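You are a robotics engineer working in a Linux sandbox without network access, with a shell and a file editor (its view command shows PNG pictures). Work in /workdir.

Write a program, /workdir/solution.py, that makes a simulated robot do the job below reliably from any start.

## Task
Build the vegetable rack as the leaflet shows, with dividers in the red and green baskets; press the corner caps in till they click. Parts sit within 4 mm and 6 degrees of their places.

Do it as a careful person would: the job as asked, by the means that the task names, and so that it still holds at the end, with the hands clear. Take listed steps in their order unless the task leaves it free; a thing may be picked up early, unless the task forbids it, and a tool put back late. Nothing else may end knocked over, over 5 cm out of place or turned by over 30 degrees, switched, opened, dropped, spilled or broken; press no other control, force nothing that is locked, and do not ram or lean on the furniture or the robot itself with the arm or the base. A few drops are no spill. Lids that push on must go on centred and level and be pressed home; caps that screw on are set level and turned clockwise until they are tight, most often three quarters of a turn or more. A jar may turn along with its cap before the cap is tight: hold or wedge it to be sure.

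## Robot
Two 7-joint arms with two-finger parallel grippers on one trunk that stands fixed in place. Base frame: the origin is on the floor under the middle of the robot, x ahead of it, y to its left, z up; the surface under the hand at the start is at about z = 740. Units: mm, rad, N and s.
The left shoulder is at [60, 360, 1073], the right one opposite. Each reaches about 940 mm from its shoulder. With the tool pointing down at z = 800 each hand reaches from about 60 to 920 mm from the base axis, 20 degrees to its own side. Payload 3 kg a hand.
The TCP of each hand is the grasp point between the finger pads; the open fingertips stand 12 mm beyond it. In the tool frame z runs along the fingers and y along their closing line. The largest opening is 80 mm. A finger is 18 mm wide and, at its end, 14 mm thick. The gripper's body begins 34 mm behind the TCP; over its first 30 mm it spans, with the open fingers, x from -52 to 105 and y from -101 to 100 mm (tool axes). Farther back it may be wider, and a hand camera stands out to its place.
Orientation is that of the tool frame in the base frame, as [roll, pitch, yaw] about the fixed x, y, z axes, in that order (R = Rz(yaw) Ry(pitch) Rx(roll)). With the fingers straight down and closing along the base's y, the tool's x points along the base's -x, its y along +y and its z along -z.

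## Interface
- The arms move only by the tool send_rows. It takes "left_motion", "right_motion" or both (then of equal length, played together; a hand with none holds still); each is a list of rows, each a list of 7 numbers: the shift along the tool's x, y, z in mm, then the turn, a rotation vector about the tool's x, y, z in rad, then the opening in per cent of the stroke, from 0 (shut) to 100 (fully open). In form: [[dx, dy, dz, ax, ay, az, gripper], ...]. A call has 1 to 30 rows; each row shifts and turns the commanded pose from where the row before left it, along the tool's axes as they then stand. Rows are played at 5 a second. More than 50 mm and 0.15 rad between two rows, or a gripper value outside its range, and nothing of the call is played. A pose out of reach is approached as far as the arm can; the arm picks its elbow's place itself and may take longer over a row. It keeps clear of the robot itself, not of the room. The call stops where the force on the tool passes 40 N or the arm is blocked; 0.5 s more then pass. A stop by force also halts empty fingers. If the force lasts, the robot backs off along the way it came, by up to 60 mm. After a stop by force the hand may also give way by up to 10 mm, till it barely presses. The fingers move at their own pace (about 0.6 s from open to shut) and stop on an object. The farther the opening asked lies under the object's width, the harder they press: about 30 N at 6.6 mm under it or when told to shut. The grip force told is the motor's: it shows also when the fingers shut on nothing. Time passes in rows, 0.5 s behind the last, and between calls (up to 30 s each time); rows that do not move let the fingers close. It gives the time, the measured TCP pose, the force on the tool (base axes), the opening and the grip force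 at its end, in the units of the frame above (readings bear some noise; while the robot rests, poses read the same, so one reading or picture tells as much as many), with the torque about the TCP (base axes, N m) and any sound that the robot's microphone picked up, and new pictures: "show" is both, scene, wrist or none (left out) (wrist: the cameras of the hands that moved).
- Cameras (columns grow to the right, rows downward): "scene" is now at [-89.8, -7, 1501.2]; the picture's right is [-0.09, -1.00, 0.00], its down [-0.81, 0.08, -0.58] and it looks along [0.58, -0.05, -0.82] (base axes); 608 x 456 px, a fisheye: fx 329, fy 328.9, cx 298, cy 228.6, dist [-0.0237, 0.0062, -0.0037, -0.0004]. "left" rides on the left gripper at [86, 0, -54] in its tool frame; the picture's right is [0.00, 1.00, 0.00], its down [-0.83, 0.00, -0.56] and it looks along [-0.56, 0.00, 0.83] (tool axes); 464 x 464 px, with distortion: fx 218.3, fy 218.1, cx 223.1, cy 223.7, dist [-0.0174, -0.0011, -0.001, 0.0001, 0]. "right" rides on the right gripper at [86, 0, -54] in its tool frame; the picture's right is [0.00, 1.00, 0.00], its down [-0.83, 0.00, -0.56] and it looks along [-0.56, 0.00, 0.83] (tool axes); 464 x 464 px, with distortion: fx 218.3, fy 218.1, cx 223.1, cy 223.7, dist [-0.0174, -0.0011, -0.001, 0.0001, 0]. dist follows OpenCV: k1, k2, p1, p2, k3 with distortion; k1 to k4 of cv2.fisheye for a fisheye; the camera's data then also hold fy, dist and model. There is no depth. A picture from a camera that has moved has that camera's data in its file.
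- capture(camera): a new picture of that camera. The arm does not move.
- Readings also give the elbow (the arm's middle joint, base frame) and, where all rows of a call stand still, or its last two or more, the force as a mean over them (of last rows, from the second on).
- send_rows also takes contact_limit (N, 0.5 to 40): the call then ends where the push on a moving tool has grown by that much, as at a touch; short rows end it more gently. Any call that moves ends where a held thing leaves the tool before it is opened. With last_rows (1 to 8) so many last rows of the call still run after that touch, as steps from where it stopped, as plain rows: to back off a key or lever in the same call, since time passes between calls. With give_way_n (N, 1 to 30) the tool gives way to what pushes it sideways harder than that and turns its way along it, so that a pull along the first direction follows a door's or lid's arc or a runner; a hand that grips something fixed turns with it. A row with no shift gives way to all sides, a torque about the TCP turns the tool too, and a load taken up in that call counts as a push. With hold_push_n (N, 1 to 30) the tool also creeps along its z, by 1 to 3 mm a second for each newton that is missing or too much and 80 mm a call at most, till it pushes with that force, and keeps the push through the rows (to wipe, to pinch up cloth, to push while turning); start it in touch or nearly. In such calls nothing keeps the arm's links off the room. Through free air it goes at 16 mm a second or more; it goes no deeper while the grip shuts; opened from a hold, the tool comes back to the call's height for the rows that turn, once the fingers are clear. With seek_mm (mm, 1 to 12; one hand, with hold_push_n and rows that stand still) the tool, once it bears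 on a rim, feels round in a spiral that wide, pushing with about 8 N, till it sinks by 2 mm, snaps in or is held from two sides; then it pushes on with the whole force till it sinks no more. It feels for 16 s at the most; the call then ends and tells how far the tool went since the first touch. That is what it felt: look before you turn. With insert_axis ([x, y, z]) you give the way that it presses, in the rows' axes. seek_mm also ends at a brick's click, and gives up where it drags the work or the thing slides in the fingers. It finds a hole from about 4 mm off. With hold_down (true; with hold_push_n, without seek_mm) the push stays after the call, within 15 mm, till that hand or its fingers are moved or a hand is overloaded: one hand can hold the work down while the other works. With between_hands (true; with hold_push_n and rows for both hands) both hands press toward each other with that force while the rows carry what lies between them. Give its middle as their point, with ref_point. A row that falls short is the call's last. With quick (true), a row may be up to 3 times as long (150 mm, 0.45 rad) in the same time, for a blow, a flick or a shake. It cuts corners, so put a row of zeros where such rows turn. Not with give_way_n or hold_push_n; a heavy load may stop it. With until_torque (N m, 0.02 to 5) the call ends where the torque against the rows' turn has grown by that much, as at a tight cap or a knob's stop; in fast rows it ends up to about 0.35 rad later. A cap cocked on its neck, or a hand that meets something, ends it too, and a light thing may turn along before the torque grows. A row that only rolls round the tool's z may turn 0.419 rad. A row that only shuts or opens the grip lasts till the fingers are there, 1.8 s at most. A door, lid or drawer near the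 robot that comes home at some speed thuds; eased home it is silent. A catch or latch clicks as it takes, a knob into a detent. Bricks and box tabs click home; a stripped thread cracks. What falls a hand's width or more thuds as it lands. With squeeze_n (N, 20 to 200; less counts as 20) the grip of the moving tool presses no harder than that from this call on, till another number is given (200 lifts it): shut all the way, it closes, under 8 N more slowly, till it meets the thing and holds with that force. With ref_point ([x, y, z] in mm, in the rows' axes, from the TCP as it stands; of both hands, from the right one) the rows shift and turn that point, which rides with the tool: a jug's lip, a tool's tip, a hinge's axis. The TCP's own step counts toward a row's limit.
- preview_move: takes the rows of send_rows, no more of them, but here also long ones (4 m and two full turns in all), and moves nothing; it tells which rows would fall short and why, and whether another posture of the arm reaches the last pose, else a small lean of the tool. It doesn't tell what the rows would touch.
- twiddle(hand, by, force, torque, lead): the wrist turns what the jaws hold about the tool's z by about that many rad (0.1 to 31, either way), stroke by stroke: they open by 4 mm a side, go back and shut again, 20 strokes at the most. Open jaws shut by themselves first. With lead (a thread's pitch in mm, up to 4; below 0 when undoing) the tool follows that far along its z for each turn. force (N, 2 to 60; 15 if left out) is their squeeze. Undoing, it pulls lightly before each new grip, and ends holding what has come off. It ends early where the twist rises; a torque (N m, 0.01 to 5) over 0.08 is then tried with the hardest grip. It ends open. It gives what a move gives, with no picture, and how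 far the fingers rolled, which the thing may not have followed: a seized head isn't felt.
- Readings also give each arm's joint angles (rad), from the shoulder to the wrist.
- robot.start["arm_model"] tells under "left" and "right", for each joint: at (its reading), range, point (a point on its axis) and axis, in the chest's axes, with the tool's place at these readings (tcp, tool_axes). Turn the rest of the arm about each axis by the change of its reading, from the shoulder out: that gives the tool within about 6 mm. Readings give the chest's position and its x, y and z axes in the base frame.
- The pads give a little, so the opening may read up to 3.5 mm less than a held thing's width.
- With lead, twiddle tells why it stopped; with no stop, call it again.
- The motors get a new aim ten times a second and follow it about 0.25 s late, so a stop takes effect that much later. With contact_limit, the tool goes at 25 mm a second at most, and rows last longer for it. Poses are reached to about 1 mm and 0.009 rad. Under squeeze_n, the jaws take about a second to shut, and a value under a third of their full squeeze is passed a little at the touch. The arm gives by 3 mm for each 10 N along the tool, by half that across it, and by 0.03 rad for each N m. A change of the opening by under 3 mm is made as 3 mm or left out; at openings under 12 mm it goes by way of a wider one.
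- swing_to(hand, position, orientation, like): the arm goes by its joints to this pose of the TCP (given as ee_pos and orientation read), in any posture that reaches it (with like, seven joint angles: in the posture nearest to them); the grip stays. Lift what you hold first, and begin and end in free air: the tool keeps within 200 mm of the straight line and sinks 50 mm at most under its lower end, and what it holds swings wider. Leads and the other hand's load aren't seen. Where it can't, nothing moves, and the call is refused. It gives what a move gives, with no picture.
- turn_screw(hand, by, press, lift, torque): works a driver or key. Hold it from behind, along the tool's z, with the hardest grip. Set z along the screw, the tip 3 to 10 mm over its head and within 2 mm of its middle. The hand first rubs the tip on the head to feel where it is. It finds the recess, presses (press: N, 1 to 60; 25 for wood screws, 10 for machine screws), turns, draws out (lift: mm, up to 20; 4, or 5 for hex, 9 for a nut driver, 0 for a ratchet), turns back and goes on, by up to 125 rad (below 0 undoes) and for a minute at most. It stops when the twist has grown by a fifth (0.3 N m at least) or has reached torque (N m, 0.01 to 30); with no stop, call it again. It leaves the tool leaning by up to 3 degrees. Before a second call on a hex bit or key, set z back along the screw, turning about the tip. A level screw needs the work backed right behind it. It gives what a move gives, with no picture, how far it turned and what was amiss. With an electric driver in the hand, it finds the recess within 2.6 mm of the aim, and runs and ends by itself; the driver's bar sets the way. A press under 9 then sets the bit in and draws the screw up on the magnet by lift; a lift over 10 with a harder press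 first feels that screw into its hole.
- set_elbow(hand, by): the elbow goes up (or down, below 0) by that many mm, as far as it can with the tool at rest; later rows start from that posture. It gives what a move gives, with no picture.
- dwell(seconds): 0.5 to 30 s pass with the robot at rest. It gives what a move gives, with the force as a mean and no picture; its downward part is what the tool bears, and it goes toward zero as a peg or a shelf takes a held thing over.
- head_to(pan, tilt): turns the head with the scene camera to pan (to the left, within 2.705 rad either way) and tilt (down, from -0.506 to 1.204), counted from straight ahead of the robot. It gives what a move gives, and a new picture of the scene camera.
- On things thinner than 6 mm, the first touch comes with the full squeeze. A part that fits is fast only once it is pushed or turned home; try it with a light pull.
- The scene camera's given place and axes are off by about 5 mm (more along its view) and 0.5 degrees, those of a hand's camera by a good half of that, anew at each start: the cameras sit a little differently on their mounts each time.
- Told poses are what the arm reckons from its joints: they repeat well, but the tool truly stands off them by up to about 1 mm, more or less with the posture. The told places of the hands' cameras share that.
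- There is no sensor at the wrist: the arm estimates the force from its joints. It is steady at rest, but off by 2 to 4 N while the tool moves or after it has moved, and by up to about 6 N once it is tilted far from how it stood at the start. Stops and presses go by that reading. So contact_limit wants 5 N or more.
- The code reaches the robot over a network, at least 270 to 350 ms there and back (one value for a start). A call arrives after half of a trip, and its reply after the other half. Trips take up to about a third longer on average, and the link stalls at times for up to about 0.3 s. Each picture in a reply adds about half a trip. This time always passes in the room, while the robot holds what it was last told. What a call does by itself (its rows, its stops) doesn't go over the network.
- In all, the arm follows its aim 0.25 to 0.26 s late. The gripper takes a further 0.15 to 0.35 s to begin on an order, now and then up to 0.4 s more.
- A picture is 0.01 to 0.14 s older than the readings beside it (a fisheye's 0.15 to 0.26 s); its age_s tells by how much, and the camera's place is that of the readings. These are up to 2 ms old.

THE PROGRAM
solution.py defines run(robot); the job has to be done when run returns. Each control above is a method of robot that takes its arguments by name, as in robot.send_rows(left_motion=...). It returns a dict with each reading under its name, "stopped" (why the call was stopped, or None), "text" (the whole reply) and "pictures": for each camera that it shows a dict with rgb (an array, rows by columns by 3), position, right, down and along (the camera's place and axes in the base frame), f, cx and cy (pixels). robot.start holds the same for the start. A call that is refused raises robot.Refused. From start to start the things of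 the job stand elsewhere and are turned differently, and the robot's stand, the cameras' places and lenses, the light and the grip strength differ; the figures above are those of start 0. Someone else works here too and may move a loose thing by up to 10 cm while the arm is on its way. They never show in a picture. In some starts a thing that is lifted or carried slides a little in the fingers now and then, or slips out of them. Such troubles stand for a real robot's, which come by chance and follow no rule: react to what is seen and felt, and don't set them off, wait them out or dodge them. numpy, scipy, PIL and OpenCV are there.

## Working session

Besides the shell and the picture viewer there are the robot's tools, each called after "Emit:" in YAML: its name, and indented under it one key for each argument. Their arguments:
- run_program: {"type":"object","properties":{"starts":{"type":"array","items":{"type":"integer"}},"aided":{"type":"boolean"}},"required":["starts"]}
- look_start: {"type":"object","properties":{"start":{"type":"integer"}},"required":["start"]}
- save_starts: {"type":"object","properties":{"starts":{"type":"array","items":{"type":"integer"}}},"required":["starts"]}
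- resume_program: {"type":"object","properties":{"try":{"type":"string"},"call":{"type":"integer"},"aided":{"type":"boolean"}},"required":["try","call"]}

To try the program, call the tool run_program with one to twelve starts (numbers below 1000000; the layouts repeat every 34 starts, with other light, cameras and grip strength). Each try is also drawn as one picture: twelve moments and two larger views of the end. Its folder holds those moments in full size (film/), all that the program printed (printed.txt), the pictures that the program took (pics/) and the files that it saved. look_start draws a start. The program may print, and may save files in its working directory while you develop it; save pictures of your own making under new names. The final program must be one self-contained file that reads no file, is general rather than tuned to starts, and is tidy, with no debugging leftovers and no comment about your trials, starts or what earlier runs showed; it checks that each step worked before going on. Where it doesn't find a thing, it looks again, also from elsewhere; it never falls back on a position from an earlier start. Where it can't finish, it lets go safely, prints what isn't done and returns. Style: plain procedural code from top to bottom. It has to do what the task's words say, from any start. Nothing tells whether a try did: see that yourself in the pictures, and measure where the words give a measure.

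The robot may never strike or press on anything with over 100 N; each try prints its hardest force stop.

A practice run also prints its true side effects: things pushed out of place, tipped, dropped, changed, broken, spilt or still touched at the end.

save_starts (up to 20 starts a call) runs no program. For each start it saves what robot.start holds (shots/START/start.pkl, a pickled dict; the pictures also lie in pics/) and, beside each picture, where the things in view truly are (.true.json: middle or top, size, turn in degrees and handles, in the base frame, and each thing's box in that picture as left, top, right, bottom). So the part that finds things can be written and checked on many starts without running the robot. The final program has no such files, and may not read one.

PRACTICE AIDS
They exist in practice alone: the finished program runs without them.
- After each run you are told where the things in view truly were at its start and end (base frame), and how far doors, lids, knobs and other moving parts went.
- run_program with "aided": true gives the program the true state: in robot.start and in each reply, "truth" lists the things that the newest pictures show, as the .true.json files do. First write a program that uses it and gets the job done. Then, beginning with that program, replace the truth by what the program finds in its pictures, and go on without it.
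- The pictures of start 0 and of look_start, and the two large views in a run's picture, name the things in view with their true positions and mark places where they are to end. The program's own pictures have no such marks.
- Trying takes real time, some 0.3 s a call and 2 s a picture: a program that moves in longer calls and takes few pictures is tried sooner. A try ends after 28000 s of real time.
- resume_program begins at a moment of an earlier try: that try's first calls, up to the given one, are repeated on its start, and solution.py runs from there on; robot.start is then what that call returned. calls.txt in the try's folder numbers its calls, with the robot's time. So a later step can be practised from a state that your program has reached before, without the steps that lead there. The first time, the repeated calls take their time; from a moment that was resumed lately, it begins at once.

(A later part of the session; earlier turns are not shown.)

View /workdir/v/a.png

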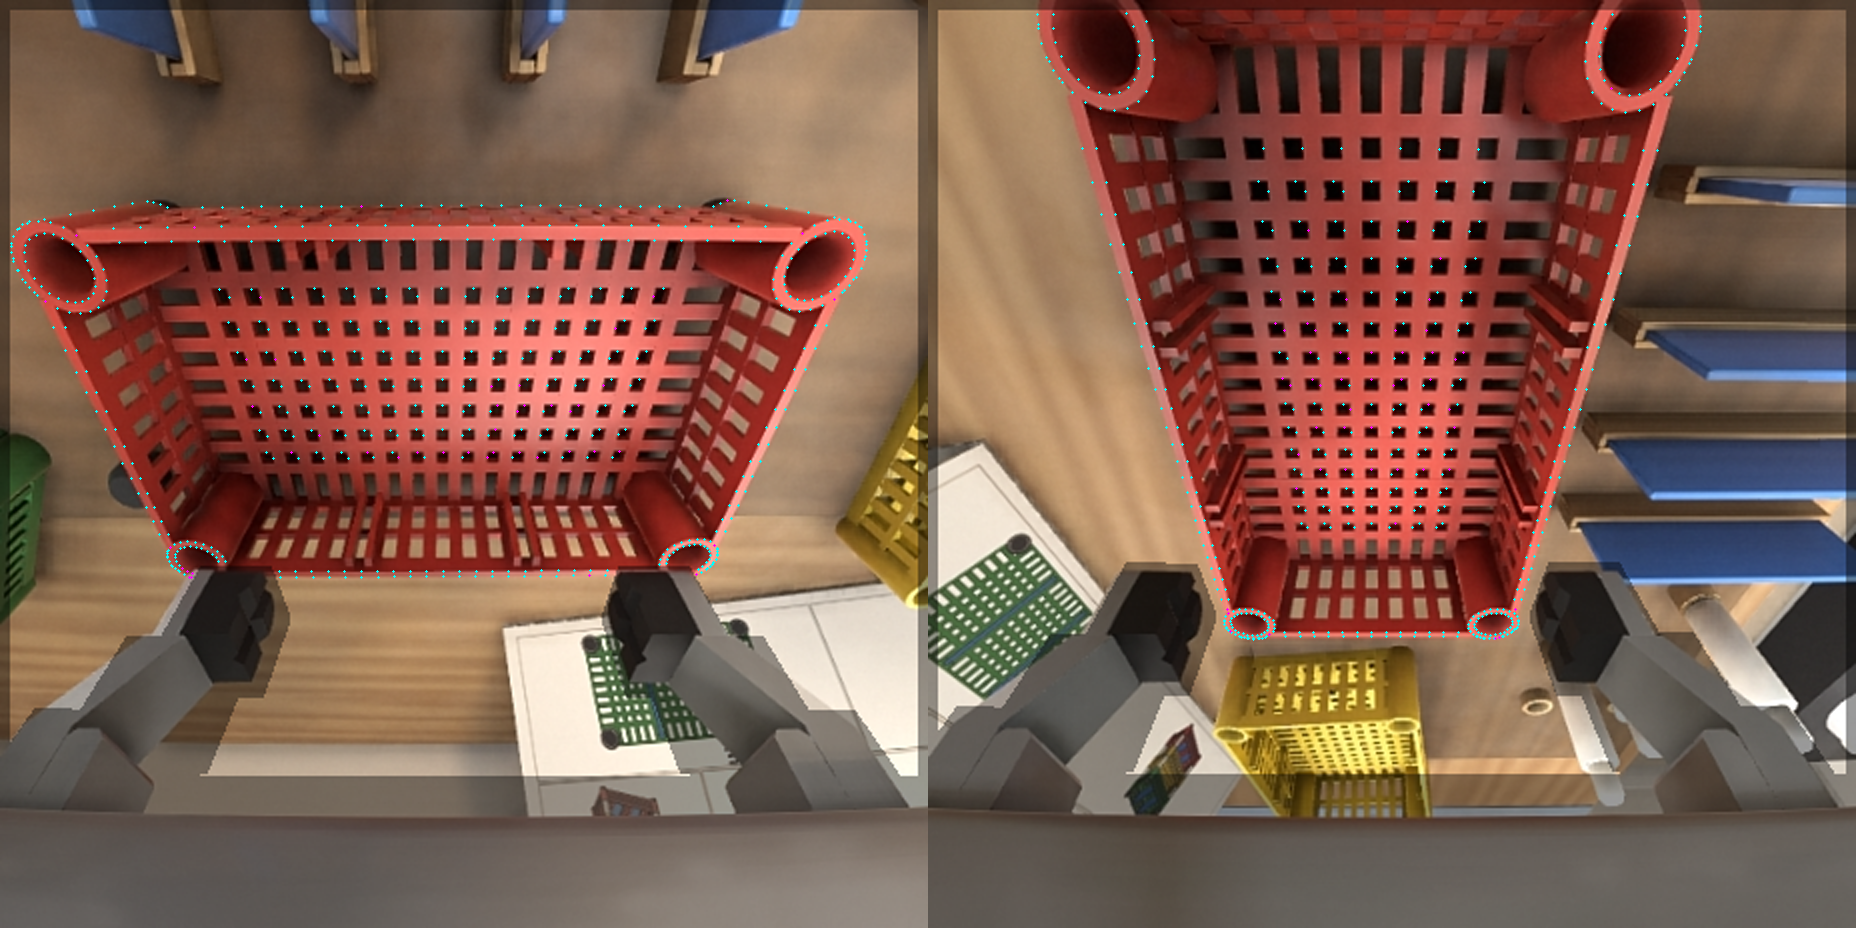

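```bash
cd /workdir/dev; ls -la; cat a_shapes.py
```

```text
total 100
drwxr-xr-x 2 agent agent  4096 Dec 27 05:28 .
drwxr-xr-x 9 agent agent  4096 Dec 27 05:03 ..
-rw-r--r-- 1 agent agent  7467 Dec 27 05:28 a_shapes.py
-rw-r--r-- 1 agent agent 11033 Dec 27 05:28 b_vision.py
-rw-r--r-- 1 agent agent  1436 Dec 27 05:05 cam.py
-rw-r--r-- 1 agent agent  1182 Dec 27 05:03 e1.py
-rw-r--r-- 1 agent agent  1242 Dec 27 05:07 e2.py
-rw-r--r-- 1 agent agent  2873 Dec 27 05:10 e3.py
-rw-r--r-- 1 agent agent   971 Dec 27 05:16 e4.py
-rw-r--r-- 1 agent agent  4899 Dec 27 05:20 e5.py
-rw-r--r-- 1 agent agent  1563 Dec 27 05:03 lib0.py
-rw-r--r-- 1 agent agent  2562 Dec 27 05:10 lib1.py
-rwxr-xr-x 1 agent agent   107 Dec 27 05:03 mk.sh
-rw-r--r-- 1 agent agent   455 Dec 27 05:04 mont.py
-rw-r--r-- 1 agent agent  2125 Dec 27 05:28 mounts.pkl
-rw-r--r-- 1 agent agent   477 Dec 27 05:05 t1.py
-rw-r--r-- 1 agent agent  3986 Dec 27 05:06 t2.py
-rw-r--r-- 1 agent agent  1900 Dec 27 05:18 t3.py
-rw-r--r-- 1 agent agent   980 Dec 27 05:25 t4.py
-rw-r--r-- 1 agent agent   544 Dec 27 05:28 t5.py
-rw-r--r-- 1 agent agent  2386 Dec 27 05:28 tl.py
"""Build the vegetable rack: dividers, posts, baskets and caps in the leaflet's order.

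Poses are 4x4 matrices in the base frame (mm, rad). Every part is found by matching a
model of its edges to the pictures, and looked at again before it is gripped, while it
is held over its place, and after it has been let go.
"""
import itertools

import cv2
import numpy as np
from scipy.spatial.transform import Rotation

# ---------------------------------------------------------------- the kit's measures

TABLE = 740.0
BOARD = 752.0
RED_RIM = 810.0
BASKET_HEIGHT = 50.0
BASKET_FLOOR = 46.0
WALL = (111.2, 66.2)
SOCKETS = [(sx * 103.0, sy * 58.0) for sx in (-1, 1) for sy in (-1, 1)]
SLOTS = (-36.3, 36.3)
POST_BODY = 60.0
DIVIDER_HALF = (63.5, 2.0, 28.0)
POST_PROFILE = [(0, -48), (5, -48), (7.4, -44), (7.4, -30), (11, -30),
                (11, 30), (7.4, 30), (7.4, 44), (5, 48), (0, 48)]
CAP_PROFILE = [(0, -12), (4.8, -12), (7, -8.5), (7, 0), (12.5, 0), (12.5, 10), (9.7, 15), (0, 15)]
BASKETS = ("red", "yellow", "green")

X, Y, Z = np.eye(3)


# ---------------------------------------------------------------- poses

def pose(position=(0, 0, 0), turn=(0, 0, 0)):
    T = np.eye(4)
    T[:3, :3] = Rotation.from_rotvec(np.array(turn, float)).as_matrix()
    T[:3, 3] = position
    return T


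def inverse(T):
    out = np.eye(4)
    out[:3, :3] = T[:3, :3].T
    out[:3, 3] = -T[:3, 3] @ T[:3, :3]
    return out


def apply(T, points):
    return np.asarray(points, float) @ T[:3, :3].T + T[:3, 3]


def shifted(T, by):
    return pose(by) @ T


def turn_of(T):
    return Rotation.from_matrix(T[:3, :3]).as_rotvec()


def unit(v):
    return v / np.maximum(np.linalg.norm(v, axis=-1, keepdims=True), 1e-9)


def distance(A, B):
    return np.linalg.norm(A[:3, 3] - B[:3, 3])


def grid(*axes):
    return np.array(list(itertools.product(*axes)), float)


def span(reach, step):
    count = int(round(reach / step))
    return np.arange(-count, count + 1) * step


def box(x0, x1, y0, y1, z0, z1):
    return np.sort(np.array([[x0, y0, z0], [x1, y1, z1]], float), axis=0)


def box_points(corners, step):
    """Points on the faces of a box."""
    points = grid(*[np.linspace(a, b, int((b - a) / step) + 2) for a, b in corners.T])
    return points[np.isclose(points[:, None], corners).any(axis=(1, 2))]


# ---------------------------------------------------------------- shapes
# An edge sample is (point, normal of one face, normal of the other, is it an outline).
# An outline shows where just one of its faces looks at the camera; a crease always shows.

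def crease(point, face, outward):
    return point, face + 0.01 * outward, -face + 0.01 * outward, False


def lathe_edges(profile, centre=(0, 0, 0), facets=32, step=6.0):
    profile = np.array(profile, float)
    runs = np.diff(profile, axis=0)
    slopes = unit(runs[:, ::-1] * [1, -1])
    edges = []
    for angle in np.arange(facets) * 2 * np.pi / facets:
        out, left, right = [np.array([np.cos(angle + d), np.sin(angle + d), 0])
                            for d in (0, np.pi / facets, -np.pi / facets)]
        for k, (run, (nr, nz)) in enumerate(zip(runs, slopes)):
            count = int(np.ceil(abs(run[1]) / step))
            for r, z in profile[k] + run * (np.arange(count)[:, None] + 0.5) / max(count, 1):
                edges.append((centre + r * out + z * Z, nr * left + nz * Z, nr * right + nz * Z, True))
            if k and runs[k - 1, 0] * run[1] > runs[k - 1, 1] * run[0]:
                (r, z), (pr, pz) = profile[k], slopes[k - 1]
                edges.append((centre + r * out + z * Z, pr * out + pz * Z, nr * out + nz * Z, True))
    return edges


def circle_creases(radius, centre, inward=False, count=24):
    outs = [np.array([np.cos(a), np.sin(a), 0]) for a in np.arange(count) * 2 * np.pi / count]
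    return [crease(centre + radius * out, Z, -out if inward else out) for out in outs]


def make_shape(edges, boxes, cloud):
    points, first, second, outline = (np.array(column) for column in zip(*edges))
    return dict(points=points, first=first, second=second, outline=outline,
                boxes=np.array(boxes), cloud=np.unique(np.round(cloud), axis=0))


def lathe_shape(profile, creases=()):
    boxes = [box(-0.7 * r0, 0.7 * r0, -0.7 * r0, 0.7 * r0, z0, z1)
             for (r0, z0), (r1, z1) in zip(profile, profile[1:]) if r0 == r1]
    cloud = [edge[0] for edge in lathe_edges(profile, facets=12, step=8.0)]
    return make_shape(lathe_edges(profile) + list(creases), boxes, cloud)


def divider_shape():
    half = np.array(DIVIDER_HALF)
    edges = []
    for along, a, b in ((0, 1, 2), (2, 0, 1), (1, 2, 0)):
        stations = span(half[along] - 4, 5.0) if along != 1 else span(0.8, 0.4)
        for sa, sb, s in grid((-1, 1), (-1, 1), stations):
            na, nb = sa * np.eye(3)[a], sb * np.eye(3)[b]
            point = s * np.eye(3)[along] + (half[a] - 0.2) * na + (half[b] - 0.2) * nb
            edges.append((point, na, nb, True))
    solid = np.array([-half, half])
    return make_shape(edges, [solid * [0.99, 0.8, 0.98]], box_points(solid, 8.0))


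def basket_shape():
    """The origin is in the middle of the rim, x runs along the long walls."""
    low = -BASKET_HEIGHT
    edges, boxes = [], [box(-110, 110, -65, 65, low + 0.5, -BASKET_FLOOR - 0.5)]
    for x, y in SOCKETS:
        centre = np.array([x, y, 0])
        tube = lathe_edges([(0, low), (12, low), (12, 0), (0, 0)], centre, step=12.0)
        edges += [edge for edge in tube if ((edge[0] - centre)[:2] * np.sign([x, y])).max() > 9]
        edges += circle_creases(8.9, centre, inward=True) + circle_creases(11.9, centre)
        boxes.append(box(x - 8.4, x + 8.4, y - 8.4, y + 8.4, low + 0.5, -1))
    for s in (-1, 1):
        for out, along, middle, reach in ((s * X, Y, WALL[0], 42), (s * Y, X, WALL[1], 84)):
            for station in span(reach, 7.0):
                top = middle * out + station * along
                edges += [(top + 1.7 * out, Z, out, True), (top + 1.7 * out + low * Z, -Z, out, True),
                          crease(top + 1.7 * out, Z, out), crease(top - 1.7 * out, Z, -out)]
            ends = [(middle + d) * out + d * (reach + 6) * along for d in (-1, 1)]
            boxes.append(np.sort([ends[0] + (low + 0.5) * Z, ends[1] - Z], axis=0))
    for i, j in grid(range(-7, 8), range(-3, 4)):
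        for side in (X, -X, Y, -Y):
            edges.append((np.array([12 * i, 12.57 * j, -BASKET_FLOOR]) + side * [2.9, 3.1, 0], Z, -side, True))
    cloud = [box_points(solid, 9.0) for solid in boxes] + [[edge[0] for edge in edges if not edge[3]]]
    return make_shape(edges, boxes, np.vstack(cloud))


SHAPES = dict.fromkeys(BASKETS, basket_shape())
SHAPES["post"] = lathe_shape(POST_PROFILE, circle_creases(11, 30 * Z))
SHAPES["cap"] = lathe_shape(CAP_PROFILE, circle_creases(9.7, 15 * Z, count=40))
SHAPES["divider"] = divider_shape()


def finger_boxes(width):
    gap = width / 2
    return [box(-9, 9, s * gap, s * (gap + 14), -6, 12) for s in (-1, 1)] + \
           [box(-10, 10, s * (gap + 6), s * (gap + 20), -20, -6) for s in (-1, 1)] + \
           [box(-11, 11, s * (gap + 8), s * (gap + 27), -34, -20) for s in (-1, 1)]


HAND_BOXES = [box(-18, 18, -101, 101, -100, -34), box(-24, 24, -101, 101, -100, -44),
              box(-53, 70, -18, 18, -95, -62), box(-53, -24, -18, 18, -90, -44),
              box(68, 106, -18, 18, -85, -46), box(-45, 45, -45, 45, -290, -80),
              box(-75, 45, -75, 75, -155, -105)]
```

```bash
cd /workdir/dev; cat b_vision.py; cat tl.py; cat t5.py
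```

```text
# ---------------------------------------------------------------- pictures

# Weights on log red, green and blue that set a kind off from its surroundings,
# and the step in that sum which counts as a clear outline.
CONTRAST = dict(red=((1, -1, 0), 0.3), yellow=((0, 1, -1), 0.25), green=((-1, 1, 0), 0.25),
                divider=((-1, 0, 1), 0.4), post=((-0.3, 0, 1), 0.22), cap=((-1, 0, 0.4), 0.3))


def make_view(picture, mount=np.eye(4), tool=None, width=0.0):
    """A picture with its camera's pose; for a hand's camera, also which pixels the hand hides."""
    camera = np.eye(4)
    axes = np.column_stack([picture["right"], picture["down"], picture["along"]])
    camera[:3, :3] = Rotation.from_matrix(axes).as_matrix()
    camera[:3, 3] = picture["position"]
    rgb = picture["rgb"].astype(np.float32)
    view = dict(rgb=rgb, log=np.log(rgb + 10), camera=camera @ mount, tool=tool, layers={},
                f=np.array([picture["f"], picture["fy"]]), centre=np.array([picture["cx"], picture["cy"]]),
                dist=np.array(picture["dist"], float), fisheye=picture["model"] == "fisheye")
    clear = np.zeros(rgb.shape[:2], np.uint8)
    clear[3:-3, 3:-3] = 1
    if tool is not None:
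        for solid in finger_boxes(width) + [box(-17, 17, -101, 101, -35, -34)]:
            corners = project(view, apply(tool, grid(*solid.T)))
            cv2.fillConvexPoly(clear, cv2.convexHull(np.round(corners).astype(np.int32)), 0)
        clear[int(corners[:, 1].min()):] = 0
    view["clear"] = cv2.erode(clear, np.ones((5, 5), np.uint8)).astype(np.float32)
    return view


def project(view, points):
    x, y, z = np.moveaxis(apply(inverse(view["camera"]), points), -1, 0)
    k = view["dist"]
    if view["fisheye"]:
        r = np.hypot(x, y) + 1e-9
        angle = np.arctan2(r, z)
        scale = angle * np.polyval([k[3], k[2], k[1], k[0], 1], angle ** 2) / r
        u, v = x * scale, y * scale
    else:
        z = np.maximum(z, 0.4 * np.hypot(x, y) + 1e-6)
        x, y = x / z, y / z
        r2 = x * x + y * y
        scale = np.polyval([k[4], k[1], k[0], 1], r2)
        u = x * scale + 2 * k[2] * x * y + k[3] * (r2 + 2 * x * x)
        v = y * scale + 2 * k[3] * x * y + k[2] * (r2 + 2 * y * y)
    return np.stack([u, v], axis=-1) * view["f"] + view["centre"]


def sample(image, pixels):
    """The image's values at these pixels, zero outside it."""
    flat = pixels.reshape(-1, 2).astype(np.float32)
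    padded = np.resize(flat, (len(flat) // 1000 + 1, 1000, 2))
    values = cv2.remap(image, padded, None, cv2.INTER_LINEAR)
    return values.reshape(-1, *image.shape[2:])[:len(flat)].reshape(pixels.shape[:-1] + image.shape[2:])


def layers(view, kind):
    """For one kind: its contrast channel, and how well each pixel has its colour."""
    if kind not in view["layers"]:
        smooth = cv2.GaussianBlur(view["rgb"], (0, 0), 0.7)
        hue, sat, value = np.moveaxis(cv2.cvtColor(smooth / 255, cv2.COLOR_RGB2HSV), -1, 0)
        wood = (hue > 16) & (hue < 38) & (sat > 0.2) & (value > 0.15)
        wood_hue, wood_value = (np.median(hue[wood]), np.median(value[wood])) if wood.sum() > 500 else (30, 0.5)
        red, green, blue = np.moveaxis(np.log(smooth + 10), -1, 0)
        grey = (abs(green - (red + blue) / 2) < 0.13) & (red - blue > -0.3) & (red - blue < 0.42)
        mask = dict(red=((hue < 13) | (hue > 340)) & (sat > 0.3),
                    yellow=(hue > wood_hue + 7) & (hue < 75) & (sat > 0.3),
                    green=(hue > 85) & (hue < 160) & (sat > 0.27),
                    divider=(hue > 195) & (hue < 255) & (sat > 0.2),
                    post=grey & (value > 0.6 * wood_value),
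                    cap=grey & (value < 1.05 * wood_value) | (value < 0.45 * wood_value) & (sat < 0.6))[kind]
        weights, step = CONTRAST[kind]
        view["layers"][kind] = view["log"] @ np.float32(weights) / step, mask.astype(np.float32)
    return view["layers"][kind]


# ---------------------------------------------------------------- matching shapes to pictures

def contours(view, kind, poses, chosen):
    """Of the chosen edge samples, those that show at each pose: pose number, sample, point, normal."""
    shape = SHAPES[kind]
    points, first, second = shape["points"][chosen], shape["first"][chosen], shape["second"][chosen]
    eyes = np.einsum("kji,kj->ki", poses[:, :3, :3], view["camera"][:3, 3] - poses[:, :3, 3])
    a = (points * first).sum(1) - eyes @ first.T
    b = (points * second).sum(1) - eyes @ second.T
    k, i = np.nonzero(a * b < 0)
    normals = unit(first[i] * abs(b[k, i])[:, None] + second[i] * abs(a[k, i])[:, None])
    turns = poses[k, :3, :3]
    return (k, chosen[i], np.einsum("kij,kj->ki", turns, points[i]) + poses[k, :3, 3],
            np.einsum("kij,kj->ki", turns, normals))


def hidden(view, points, kind, T, grow):
    """Which points a part at T hides from the camera."""
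    local = inverse(T)
    start = apply(local, points)[:, None]
    way = apply(local, view["camera"][:3, 3]) - start + 1e-9
    boxes = SHAPES[kind]["boxes"]
    a, b = (boxes[:, 0] - grow - start) / way, (boxes[:, 1] + grow - start) / way
    enter, leave = np.minimum(a, b).max(-1), np.maximum(a, b).min(-1)
    return ((enter < leave) & (leave > 0) & (enter < 1)).any(1)


def unhidden(view, points, others):
    shown = sample(view["clear"], project(view, points)) > 0.99
    for other in others:
        shown[shown] = ~hidden(view, points[shown], other["kind"], other["pose"], 3.0)
    return shown


def outline_scores(views, kind, poses, slack, others=(), grating=False):
    """For each pose, the share of its outline that the views bear out to within slack (mm)."""
    shape = SHAPES[kind]
    chosen = shape["outline"].copy()
    if kind in BASKETS and not grating:
        chosen &= shape["points"][:, 2] != -BASKET_FLOOR
    chosen = np.flatnonzero(chosen)
    total, seen, drawn = np.zeros((3, len(poses)))
    for view in views:
        channel, mask = layers(view, kind)
        for first in range(0, len(poses), 1500):
            k, _, points, normals = contours(view, kind, poses[first:first + 1500], chosen)
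            inner, outer = project(view, points - slack * normals), project(view, points + slack * normals)
            shown = unhidden(view, points, others)
            step = np.clip(sample(channel, inner) - sample(channel, outer), -0.5, 1)
            total += np.bincount(k + first, shown * np.minimum(step, step * sample(mask, inner)), len(poses))
            seen += np.bincount(k + first, shown, len(poses))
            drawn += np.bincount(k + first, None, len(poses))
    return total / np.maximum(seen, 0.45 * drawn / len(views) + 1)


def edge_offsets(view, kind, T, window, others):
    """The shape's visible edge samples, how many pixels off the picture's edges lie, and their clarity."""
    shape = SHAPES[kind]
    _, i, points, normals = contours(view, kind, T[None], np.arange(len(shape["points"])))
    shown = unhidden(view, points, others) & ~hidden(view, points + 0.3 * normals, kind, T, 0.0)
    i, points, normals = i[shown], points[shown], normals[shown]
    gain = view["f"][0] / np.linalg.norm(points - view["camera"][:3, 3], axis=1)
    steps = span(window + 0.75, 0.25)
    pixels = project(view, points[:, None] + normals[:, None] * (steps / gain[:, None])[..., None])
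    colour, channel = sample(view["rgb"], pixels), sample(layers(view, kind)[0], pixels)
    strength = np.linalg.norm(colour[:, 6:] - colour[:, :-6], axis=2) / (colour.mean((1, 2))[:, None] + 40)
    reversed_outline = shape["outline"][i, None] & (channel[:, 6:] - channel[:, :-6] > 0.1)
    strength[reversed_outline] *= 0.3
    steps = steps[3:-3]
    peak = np.zeros_like(strength)
    peak[:, 1:-1] = strength[:, 1:-1] * (strength[:, 1:-1] >= np.maximum(strength[:, 2:], strength[:, :-2]))
    best = (peak * np.exp(-0.5 * (steps / window) ** 2)).argmax(1)
    near = np.maximum(strength - 0.7 * peak[np.arange(len(best)), best][:, None], 0) \
        * (abs(steps - steps[best][:, None]) <= 1)
    offsets = (near * steps).sum(1) / (near.sum(1) + 1e-9)
    clarity = np.clip(peak[np.arange(len(best)), best] / 0.08 - 0.6, 0, 1)
    return points, normals * gain[:, None], offsets, clarity


def twist_rows(points, normals, T):
    """How far the edge samples move in the picture for a shift and turn in the frame T."""
    return np.hstack([normals @ T[:3, :3], np.cross(points - T[:3, 3], normals) @ T[:3, :3]])


def robust_step(rows, offsets, clarity, window, freedom, gone):
    """The change that best explains the offsets; freedom is its expected size, gone what is used up."""
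    step = np.zeros(len(freedom))
    for scale in (window, window / 2, window / 3):
        weights = clarity / (1 + ((offsets - rows @ step) / scale) ** 2) ** 2 / (0.5 + window / 2) ** 2
        step = np.linalg.solve((rows.T * weights) @ rows + np.diag(freedom ** -2.0),
                               (rows.T * weights) @ offsets - gone * freedom ** -2.0)
    return step


def refine(views, kind, T, freedom, others=(), axes=np.eye(4), windows=(4, 3, 2, 1.5, 1.5)):
    """Fit the pose to the pictures' edges. Returns it and the share of edge samples that agree."""
    freedom, gone = np.array(freedom, float), np.zeros(6)
    for window in windows:
        points, normals, offsets, clarity = (
            np.concatenate(column) for column in zip(*[edge_offsets(v, kind, T, window, others) for v in views]))
        pivot = axes.copy()
        pivot[:3, 3] = T[:3, 3]
        step = robust_step(twist_rows(points, normals, pivot), offsets, clarity, window, freedom, gone)
        T = pivot @ pose(step[:3], step[3:]) @ inverse(pivot) @ T
        gone += step
    return T, (clarity * (abs(offsets) < 0.9)).sum() / max(len(offsets), 40)


def calibrate(views, kind, T):
    """From several views of one basket: the correction to the camera's mount, and the basket's pose."""
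    mount = np.eye(4)
    told = [view["camera"] for view in views]
    freedom = np.array([3, 3, 3, 0.006, 0.006, 0.006] + [5, 5, 1, 0.003, 0.003, 0.05]
                       + [0.3, 0.3, 0.3, 0.001, 0.001, 0.001] * len(views), float)
    gone = np.zeros(len(freedom))
    for window in (5, 4, 3, 2, 1.5, 1.5):
        blocks = []
        for n, view in enumerate(views):
            view["camera"] = told[n] @ mount @ pose(*gone[12 + 6 * n:18 + 6 * n].reshape(2, 3))
            points, normals, offsets, clarity = edge_offsets(view, kind, T, window, ())
            rows = np.zeros((len(points), len(freedom)))
            rows[:, :6] = rows[:, 12 + 6 * n:18 + 6 * n] = -twist_rows(points, normals, view["camera"])
            rows[:, 6:12] = twist_rows(points, normals, T)
            blocks.append((rows, offsets, clarity))
        step = robust_step(*(np.concatenate(column) for column in zip(*blocks)), window, freedom, gone)
        mount, T = mount @ pose(step[:3], step[3:6]), T @ pose(step[6:9], step[9:12])
        gone += step
    return mount, T, min((clarity * (abs(offsets) < 0.9)).mean() for _, offsets, clarity in blocks)


import json,glob,pickle,os,time
from PIL import Image
for f in ('a_shapes.py','b_vision.py'): exec(open('/workdir/dev/'+f).read())
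np.set_printoptions(precision=2,suppress=True,linewidth=170)
def loadpic(path):
    c=json.load(open(path+'.json')); c['rgb']=np.array(Image.open(path+'.png').convert('RGB')); return c
def toolpose(r,h):
    T=np.eye(4);T[:3,:3]=Rotation.from_euler('xyz',r[h+'_orientation']).as_matrix();T[:3,3]=r[h+'_ee_pos'];return T
def records(run):
    rec=pickle.load(open(run+'/rec.pkl','rb')); files=sorted(f[:-5] for f in glob.glob(run+'/pics/*.json'))[3:]
    assert len(files)==len(rec),(len(files),len(rec))
    for r,f in zip(rec,files): r['file']=f; r['cam']=f.split('_')[-1]
    return rec
def recview(r,mount=np.eye(4)):
    h=r['cam']; p=loadpic(r['file'])
    return make_view(p) if h=='scene' else make_view(p,mount,toolpose(r,h),r[h+'_gripper_width'])
def truth(i):
    T={}
    for c in ['scene','left','right']:
        for t in json.load(open(f'/workdir/shots/{i%34}/pics/000_{c}.true.json'))['things']: T[(t['name'],tuple(t['centre']))]=t
    T=list(T.values()); d=np.mean([t['centre'] for t in T if 'divider' in t['name']],0)
    T.append(dict(name='red rack basket',centre=[d[0]+170,d[1],785],yaw=-90,tilt=0)); return T
def kindof(t):
    n=t['name']; return 'divider' if 'divider' in n else 'post' if 'post' in n else 'cap' if 'cap' in n else n.split()[0]
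def truepose(t):
    k=kindof(t); c=np.array(t['centre'],float); y=np.radians(t['yaw'])
    if k in BASKETS: return pose(c+[0,0,25],[0,0,y])
    if k=='divider': return pose(c,[0,0,y+np.pi/2])
    if k=='cap': return pose(c-[0,0,1.5])
    return pose(c)
def draw(view,items,s=2,win=1.5):
    im=cv2.resize((view['rgb']*(0.6+0.4*view['clear'][...,None])).astype(np.uint8),None,fx=s,fy=s,interpolation=cv2.INTER_CUBIC)
    for kind,T in items:
        P,n,o,c=edge_offsets(view,kind,T,win,())
        for uv,oo,cc in zip(project(view,P),o,c):
            cv2.circle(im,tuple(np.round((uv+.5)*s-.5).astype(int)),1,(0,255,255) if abs(oo)<.9 and cc>.5 else (255,0,255),-1)
    return im
def sheet(ims,cols,out='/workdir/v/a.png'):
    h=max(i.shape[0] for i in ims);w=max(i.shape[1] for i in ims);W=np.zeros((h*((len(ims)+cols-1)//cols),w*cols,3),np.uint8)
    for k,i in enumerate(ims):W[(k//cols)*h:(k//cols)*h+i.shape[0],(k%cols)*w:(k%cols)*w+i.shape[1]]=i
    Image.fromarray(W).save(out)
from tl import *
M={}
for s in (1,2,6,10,11,14):
    rec=records(f'../runs/008_start{s}'); T0=truepose(truth(s)[-1])
    for h in('left','right'):
        V=[recview(r) for r in rec if r['tag']=='cal' and r['cam']==h]
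        t=time.time(); m,T,q=calibrate(V,'red',T0@pose([1.5,-1.5,0],[0,0,.01]))
        M[s,h]=m
        e=inverse(T0)@T; print(s,h,'mount',m[:3,3],turn_of(m)*1000,'basket',T[:3,3]-T0[:3,3],turn_of(e)*1000,round(q,2),round(time.time()-t,2))
pickle.dump(M,open('mounts.pkl','wb'))
sheet([draw(v,[('red',T)]) for v in V[:2]],2)
```

```bash
cd /workdir/dev; cat lib1.py; cat e5.py; cat cam.py; cat mont.py; cat mk.sh
```

```text
import numpy as np, time, pickle
from scipy.spatial.transform import Rotation as Rot
DOWN = np.array([[-1.,0,0],[0,1,0],[0,0,-1]])
S = {}
LOG=open('log.txt','w')
def log(*a): print(*a,file=LOG,flush=True)
def rz(a): return Rot.from_rotvec([0,0,a]).as_matrix()
def down(yaw=0., pitch=0.):
    return rz(yaw) @ Rot.from_rotvec([0,pitch,0]).as_matrix() @ DOWN
def pose(h):
    r=S['last']; return np.array(r[h+'_ee_pos'],float), Rot.from_euler('xyz', r[h+'_orientation']).as_matrix()
def rows_between(p0,R0,p1,R1,g,step=45.,turn=0.14,n=None):
    w=Rot.from_matrix(R0.T@R1).as_rotvec()
    n=n or max(1,int(np.ceil(max(np.linalg.norm(p1-p0)/step,np.linalg.norm(w)/turn))))
    rows=[];R=R0;dR=Rot.from_rotvec(w/n).as_matrix()
    for i in range(n):
        rows.append([*map(float,R.T@(p1-p0)/n),*map(float,w/n),float(g)]);R=R@dR
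    return rows
def send(h,rows,**k):
    r=S['robot'].send_rows(**{h+'_motion':rows},**k);S['last']=r;S['n']+=1
    extra=[l for l in r['text'].split('\n') if not l.startswith(('left_','right_','time','chest','head','truth','left joints','right joints','pictures'))]
    p,R=pose(h)
    log(S['n'],h[0],'t',r['time'],'p',p,'rot',np.round(Rot.from_matrix(R@DOWN.T).as_rotvec(),3),'F',r[h+'_ft_force'],'w',r[h+'_gripper_width'],r[h+'_finger_force'],*[e[:200].replace('; the commanded pose now lies on the row\'s line, as far along as the tool got','') for e in extra])
    return r
def go(h,p,R=None,g=None,step=45.,show=None,hold=0,**k):
    p0,R0=S[h+'c']; R=R0 if R is None else R; p=np.array(p,float)
    if g is not None: S[h+'g']=g
    rows=rows_between(p0,R0,np.array(p,float),R,S[h+'g'],step)+[[0,0,0,0,0,0,float(S[h+'g'])]]*hold
    while len(rows)>30:
        send(h,rows[:30],**k);rows=rows[30:]
    if show: k['show']=show
    log('  go',np.round(p,1),k)
    r=send(h,rows,**k)
    m,Rm=pose(h)
    if r['stopped']:
        d=(p-p0)/np.linalg.norm(p-p0); p=p0+d*((m-p0)@d)
    log('       err',np.round(m-p,1),np.round(Rot.from_matrix(Rm@R.T).as_rotvec()*1000))
    S[h+'c']=(p,R)
    return r
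def resync(h): S[h+'c']=pose(h)
def still(h,n=1,g=None,**k):
    if g is not None: S[h+'g']=g
    log('  still',n,g,k)
    return send(h,[[0,0,0,0,0,0,float(S[h+'g'])]]*n,**k)
def init(robot):
    S['robot']=robot;S['last']=robot.start;S['leftg']=S['rightg']=100;S['n']=0;resync('left');resync('right')
def truth(name,near=None):
    for t in S['last'].get('truth',[]):
        if name in t['name'] and (near is None or np.linalg.norm(np.array(t['centre'][:2])-near[:2])<30): log('    T',t['name'],t['centre'],t['yaw'],t['tilt'])
D=down()
REC=[]
W={}
def A(*a): return np.array(a,float)
def note(tag):
    r=S['last']; REC.append(dict(tag=tag,n=S['n'],cams={c:p['position'] for c,p in r['pictures'].items()},**{k:v for k,v in r.items() if k not in('pictures','text','arm_model')}))
    pickle.dump(REC,open('rec.pkl','wb'))
def find(name,near):
    T=[t for t in S['last']['truth'] if name in t['name']]
    return min(T,key=lambda t:np.linalg.norm(A(*t['centre'])-near)) if T else None
def inhand(h,name,tag):
    p,R=pose(h); t=find(name,p)
    if t: log('INHAND',tag,name,np.round(R.T@(A(*t['centre'])-p),1),t['yaw'],t['tilt'],'w',S['last'][h+'_gripper_width'])
def park(h):
    p,_=S[h+'c']; go(h,[max(p[0],400),p[1],max(p[2],1000)]); go(h,[430,430 if h=='left' else -430,1100],D,g=100)
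def divider(h,y,y2,top):
    x=W['x']-170;y+=W['y'];y2+=W['y'];x2=W['x']
    go(h,[max(x,400),y,top+90],D,g=30);go(h,[x,y,850],D,show='wrist');note('pre divider')
    go(h,[x,y,820],D);go(h,[x,y,798],D,step=10)
    still(h,1,g=0)
    go(h,[x,y,top+80],D,step=25)
    go(h,[x2,y2,top+80],D);go(h,[x2,y2,top+52],D,step=10,show='wrist',hold=1);note('hover divider');inhand(h,'divider','hover')
    go(h,[x2,y2,top-5],D,step=5,contact_limit=8);log('SEAT divider',round(pose(h)[0][2]-top,1))
    still(h,1,g=30); go(h,[x2,y2,top+90],D)
def post(h,x,y,x2,y2,top):
    x+=W['x'];x2+=W['x'];y+=W['y'];y2+=W['y']
    go(h,[x,y,S[h+'c'][0][2]],D,g=55)
    go(h,[x,y,875],D,show='wrist');note('pre post');go(h,[x,y,824],D,step=10)
    still(h,1,g=0)
    go(h,[x,y,top+170],D,step=35)
    go(h,[x2,y2,top+170],D);go(h,[x2,y2,top+90],D);go(h,[x2,y2,top+80],D,step=5,hold=1,show='wrist');note('hover post');inhand(h,'post','hover')
    go(h,[x2,y2,top+45],D,step=5,contact_limit=8);log('SEAT post',round(pose(h)[0][2]-top,1))
    still(h,1,g=55); go(h,[x2,y2,top+170],D)
def basket(h,top,name):
    sg=1 if h=='right' else -1; yaw2=sg*np.pi/2; t=W[name]
    for k in range(2):
        yaw=(np.radians(t['yaw'])-sg*1.2+np.pi/2)%np.pi-np.pi/2+sg*1.2
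        p=A(*t['centre'][:2],0)+rz(yaw)@A(0,sg*66.2,0); R=down(yaw);R2=down(yaw2)
        go(h,p+[0,0,max(1000,S[h+'c'][0][2])],R,g=40); go(h,p+[0,0,890],R,show='wrist');note('pre '+name)
        t2=find(name,p) or t
        if t2['centre']==t['centre']: break
        log('MOVED',name,t['centre'],t['yaw'],t2['centre'],t2['yaw']); t=t2
    go(h,p+[0,0,t['centre'][2]+13],R,step=10)
    still(h,1,g=0)
    go(h,p+[0,0,top+150],R,step=25)
    q=A(W['x']-66.2,W['y'],0)
    go(h,q+[0,0,top+150],R2,step=30);go(h,q+[0,0,top+126],R2,step=5,hold=1,show='wrist');note('hover '+name);inhand(h,name,'hover')
    go(h,q+[0,0,top+90],R2,step=3,contact_limit=8);log('SEAT',name,round(pose(h)[0][2]-top,1))
    still(h,1,g=40); go(h,q+[0,0,top+200],R2,show='wrist');note('after '+name)
def cap(h,t,x2,y2,top):
    x,y,z=t['centre'];x2+=W['x'];y2+=W['y']
    if np.hypot(x-60,y-360)<270 or t['tilt'] or (abs(x-W['x'])<130 and abs(y-W['y'])<240): return
    go(h,[max(x,400),y,1100],D,g=55);go(h,[max(x,400),y,820],D)
    go(h,[x,y,810],D,show='wrist');note('pre cap');t2=find('cap',A(x,y,z))
    if t2['centre']!=t['centre']: log('MOVED cap',t['centre'],t2['centre']);go(h,[max(x,400),y,810],D);go(h,[max(x,400),y,1100],D);return
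    go(h,[x,y,z+13],D,step=10)
    still(h,1,g=0)
    go(h,[x,y,800],D);go(h,[max(x,400),y,810],D);go(h,[max(x,400),y,1100],D)
    go(h,[x2,y2,1100],D);go(h,[x2,y2,top+45],D);go(h,[x2,y2,top+32],D,step=5,hold=1,show='wrist');note('hover cap');inhand(h,'cap','hover')
    go(h,[x2,y2,top+5],D,step=3,contact_limit=6);log('SEAT cap',round(pose(h)[0][2]-top,1))
    p=S[h+'c'][0]
    go(h,p-[0,0,10],D,step=2,hold=1)
    go(h,p,D);still(h,1,g=55);go(h,[x2,y2,1100],D)
def run(robot):
    init(robot); r='right';l='left'; T=robot.start['truth']
    d=np.mean([t['centre'] for t in T if 'divider' in t['name']],0); W['x'],W['y']=d[0]+170,d[1]; X,Y=W['x'],W['y']
    for n in('yellow','green'): W[n]=find(n,d)
    caps=[t for t in T if 'cap' in t['name']]
    park(l);park(r)
    S['last']=robot.head_to(pan=0.,tilt=0.9);note('scene')
    for h,sg in((l,1),(r,-1)):
        go(h,[X-60,Y+sg*260,1060],down(0,0.3),show='wrist');note('over')
        go(h,[X,Y,880],D,show='wrist');note('cal')
        go(h,[X,Y,880],down(-sg*np.pi/2),show='wrist');note('cal')
        go(h,[X+20,Y,880],down(0,0.5),show='wrist');note('cal')
        if h==l: park(h)
    go(r,[X,Y,950],D)
    divider(r,-25,-36.3,810);divider(r,25,36.3,810)
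    post(r,-135,-150,58,-103,810);post(r,-205,-150,-58,-103,810);park(r)
    go(l,[400,Y+280,1000]);post(l,-135,215,58,103,810);post(l,-135,150,-58,103,810)
    basket(l,810,'yellow')
    post(l,-205,150,58,103,920);post(l,-205,215,-58,103,920);park(l)
    post(r,-135,-215,58,-103,920);post(r,-205,-215,-58,-103,920)
    basket(r,920,'green')
    divider(r,-75,-36.3,1030);divider(r,75,36.3,1030);park(r)
    for t,c in zip(caps,(58,-58)): cap(l,t,c,103,1030)
    park(l)
import numpy as np, cv2, json
from PIL import Image
def load(path):
    c=json.load(open(path+'.json')); c={k:(np.array(v,float) if isinstance(v,list) else v) for k,v in c.items()}
    c['rgb']=np.array(Image.open(path+'.png').convert('RGB')); return c
def project(c,P):
    P=np.asarray(P,float); d=P-c['position']
    x,y,z=d@c['right'],d@c['down'],d@c['along']; k=c['dist']
    if c['model']=='fisheye':
        r=np.hypot(x,y)+1e-9; t=np.arctan2(r,z); t2=t*t
        s=t*(1+t2*(k[0]+t2*(k[1]+t2*(k[2]+t2*k[3]))))/r; u,v=x*s,y*s
    else:
        z=np.maximum(z,1e-3);x,y=x/z,y/z; r2=x*x+y*y; s=1+r2*(k[0]+r2*(k[1]+r2*k[4]))
        u=x*s+2*k[2]*x*y+k[3]*(r2+2*x*x); v=y*s+k[2]*(r2+2*y*y)+2*k[3]*x*y
    return np.stack([c['cx']+c['f']*u,c['cy']+c['fy']*v],-1)
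def rays(c,uv):
    uv=np.asarray(uv,float).reshape(-1,1,2); K=np.array([[c['f'],0,c['cx']],[0,c['fy'],c['cy']],[0,0,1]])
    n=(cv2.fisheye.undistortPoints if c['model']=='fisheye' else cv2.undistortPoints)(uv,K,c['dist']).reshape(-1,2)
    d=n[:,:1]*c['right']+n[:,1:]*c['down']+c['along']; return d/np.linalg.norm(d,axis=1,keepdims=True)
def onplane(c,uv,z):
    d=rays(c,uv); return c['position']+d*((z-c['position'][2])/d[:,2:])
def ortho(c,x0,x1,y0,y1,z,s=4):
    X,Y=np.meshgrid(np.arange(x0,x1,1/s),np.arange(y0,y1,1/s),indexing='ij')
    uv=project(c,np.stack([X,Y,X*0+z],-1)).astype(np.float32)
    return cv2.remap(c['rgb'],uv[...,0],uv[...,1],cv2.INTER_CUBIC)
import sys
from PIL import Image
# mont.py out cols scale files...
out=sys.argv[1];cols=int(sys.argv[2]);sc=float(sys.argv[3]);fs=sys.argv[4:]
ims=[Image.open(f).convert('RGB') for f in fs]
ims=[i.resize((int(i.width*sc),int(i.height*sc)),Image.LANCZOS) for i in ims]
w=max(i.width for i in ims);h=max(i.height for i in ims)
W=Image.new('RGB',(w*cols,h*((len(ims)+cols-1)//cols)))
for k,i in enumerate(ims):W.paste(i,((k%cols)*w,(k//cols)*h))
W.save(out)
#!/bin/bash
cd /workdir/dev; cat "$@" > ../solution.py; python3 -m py_compile ../solution.py && echo built
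```

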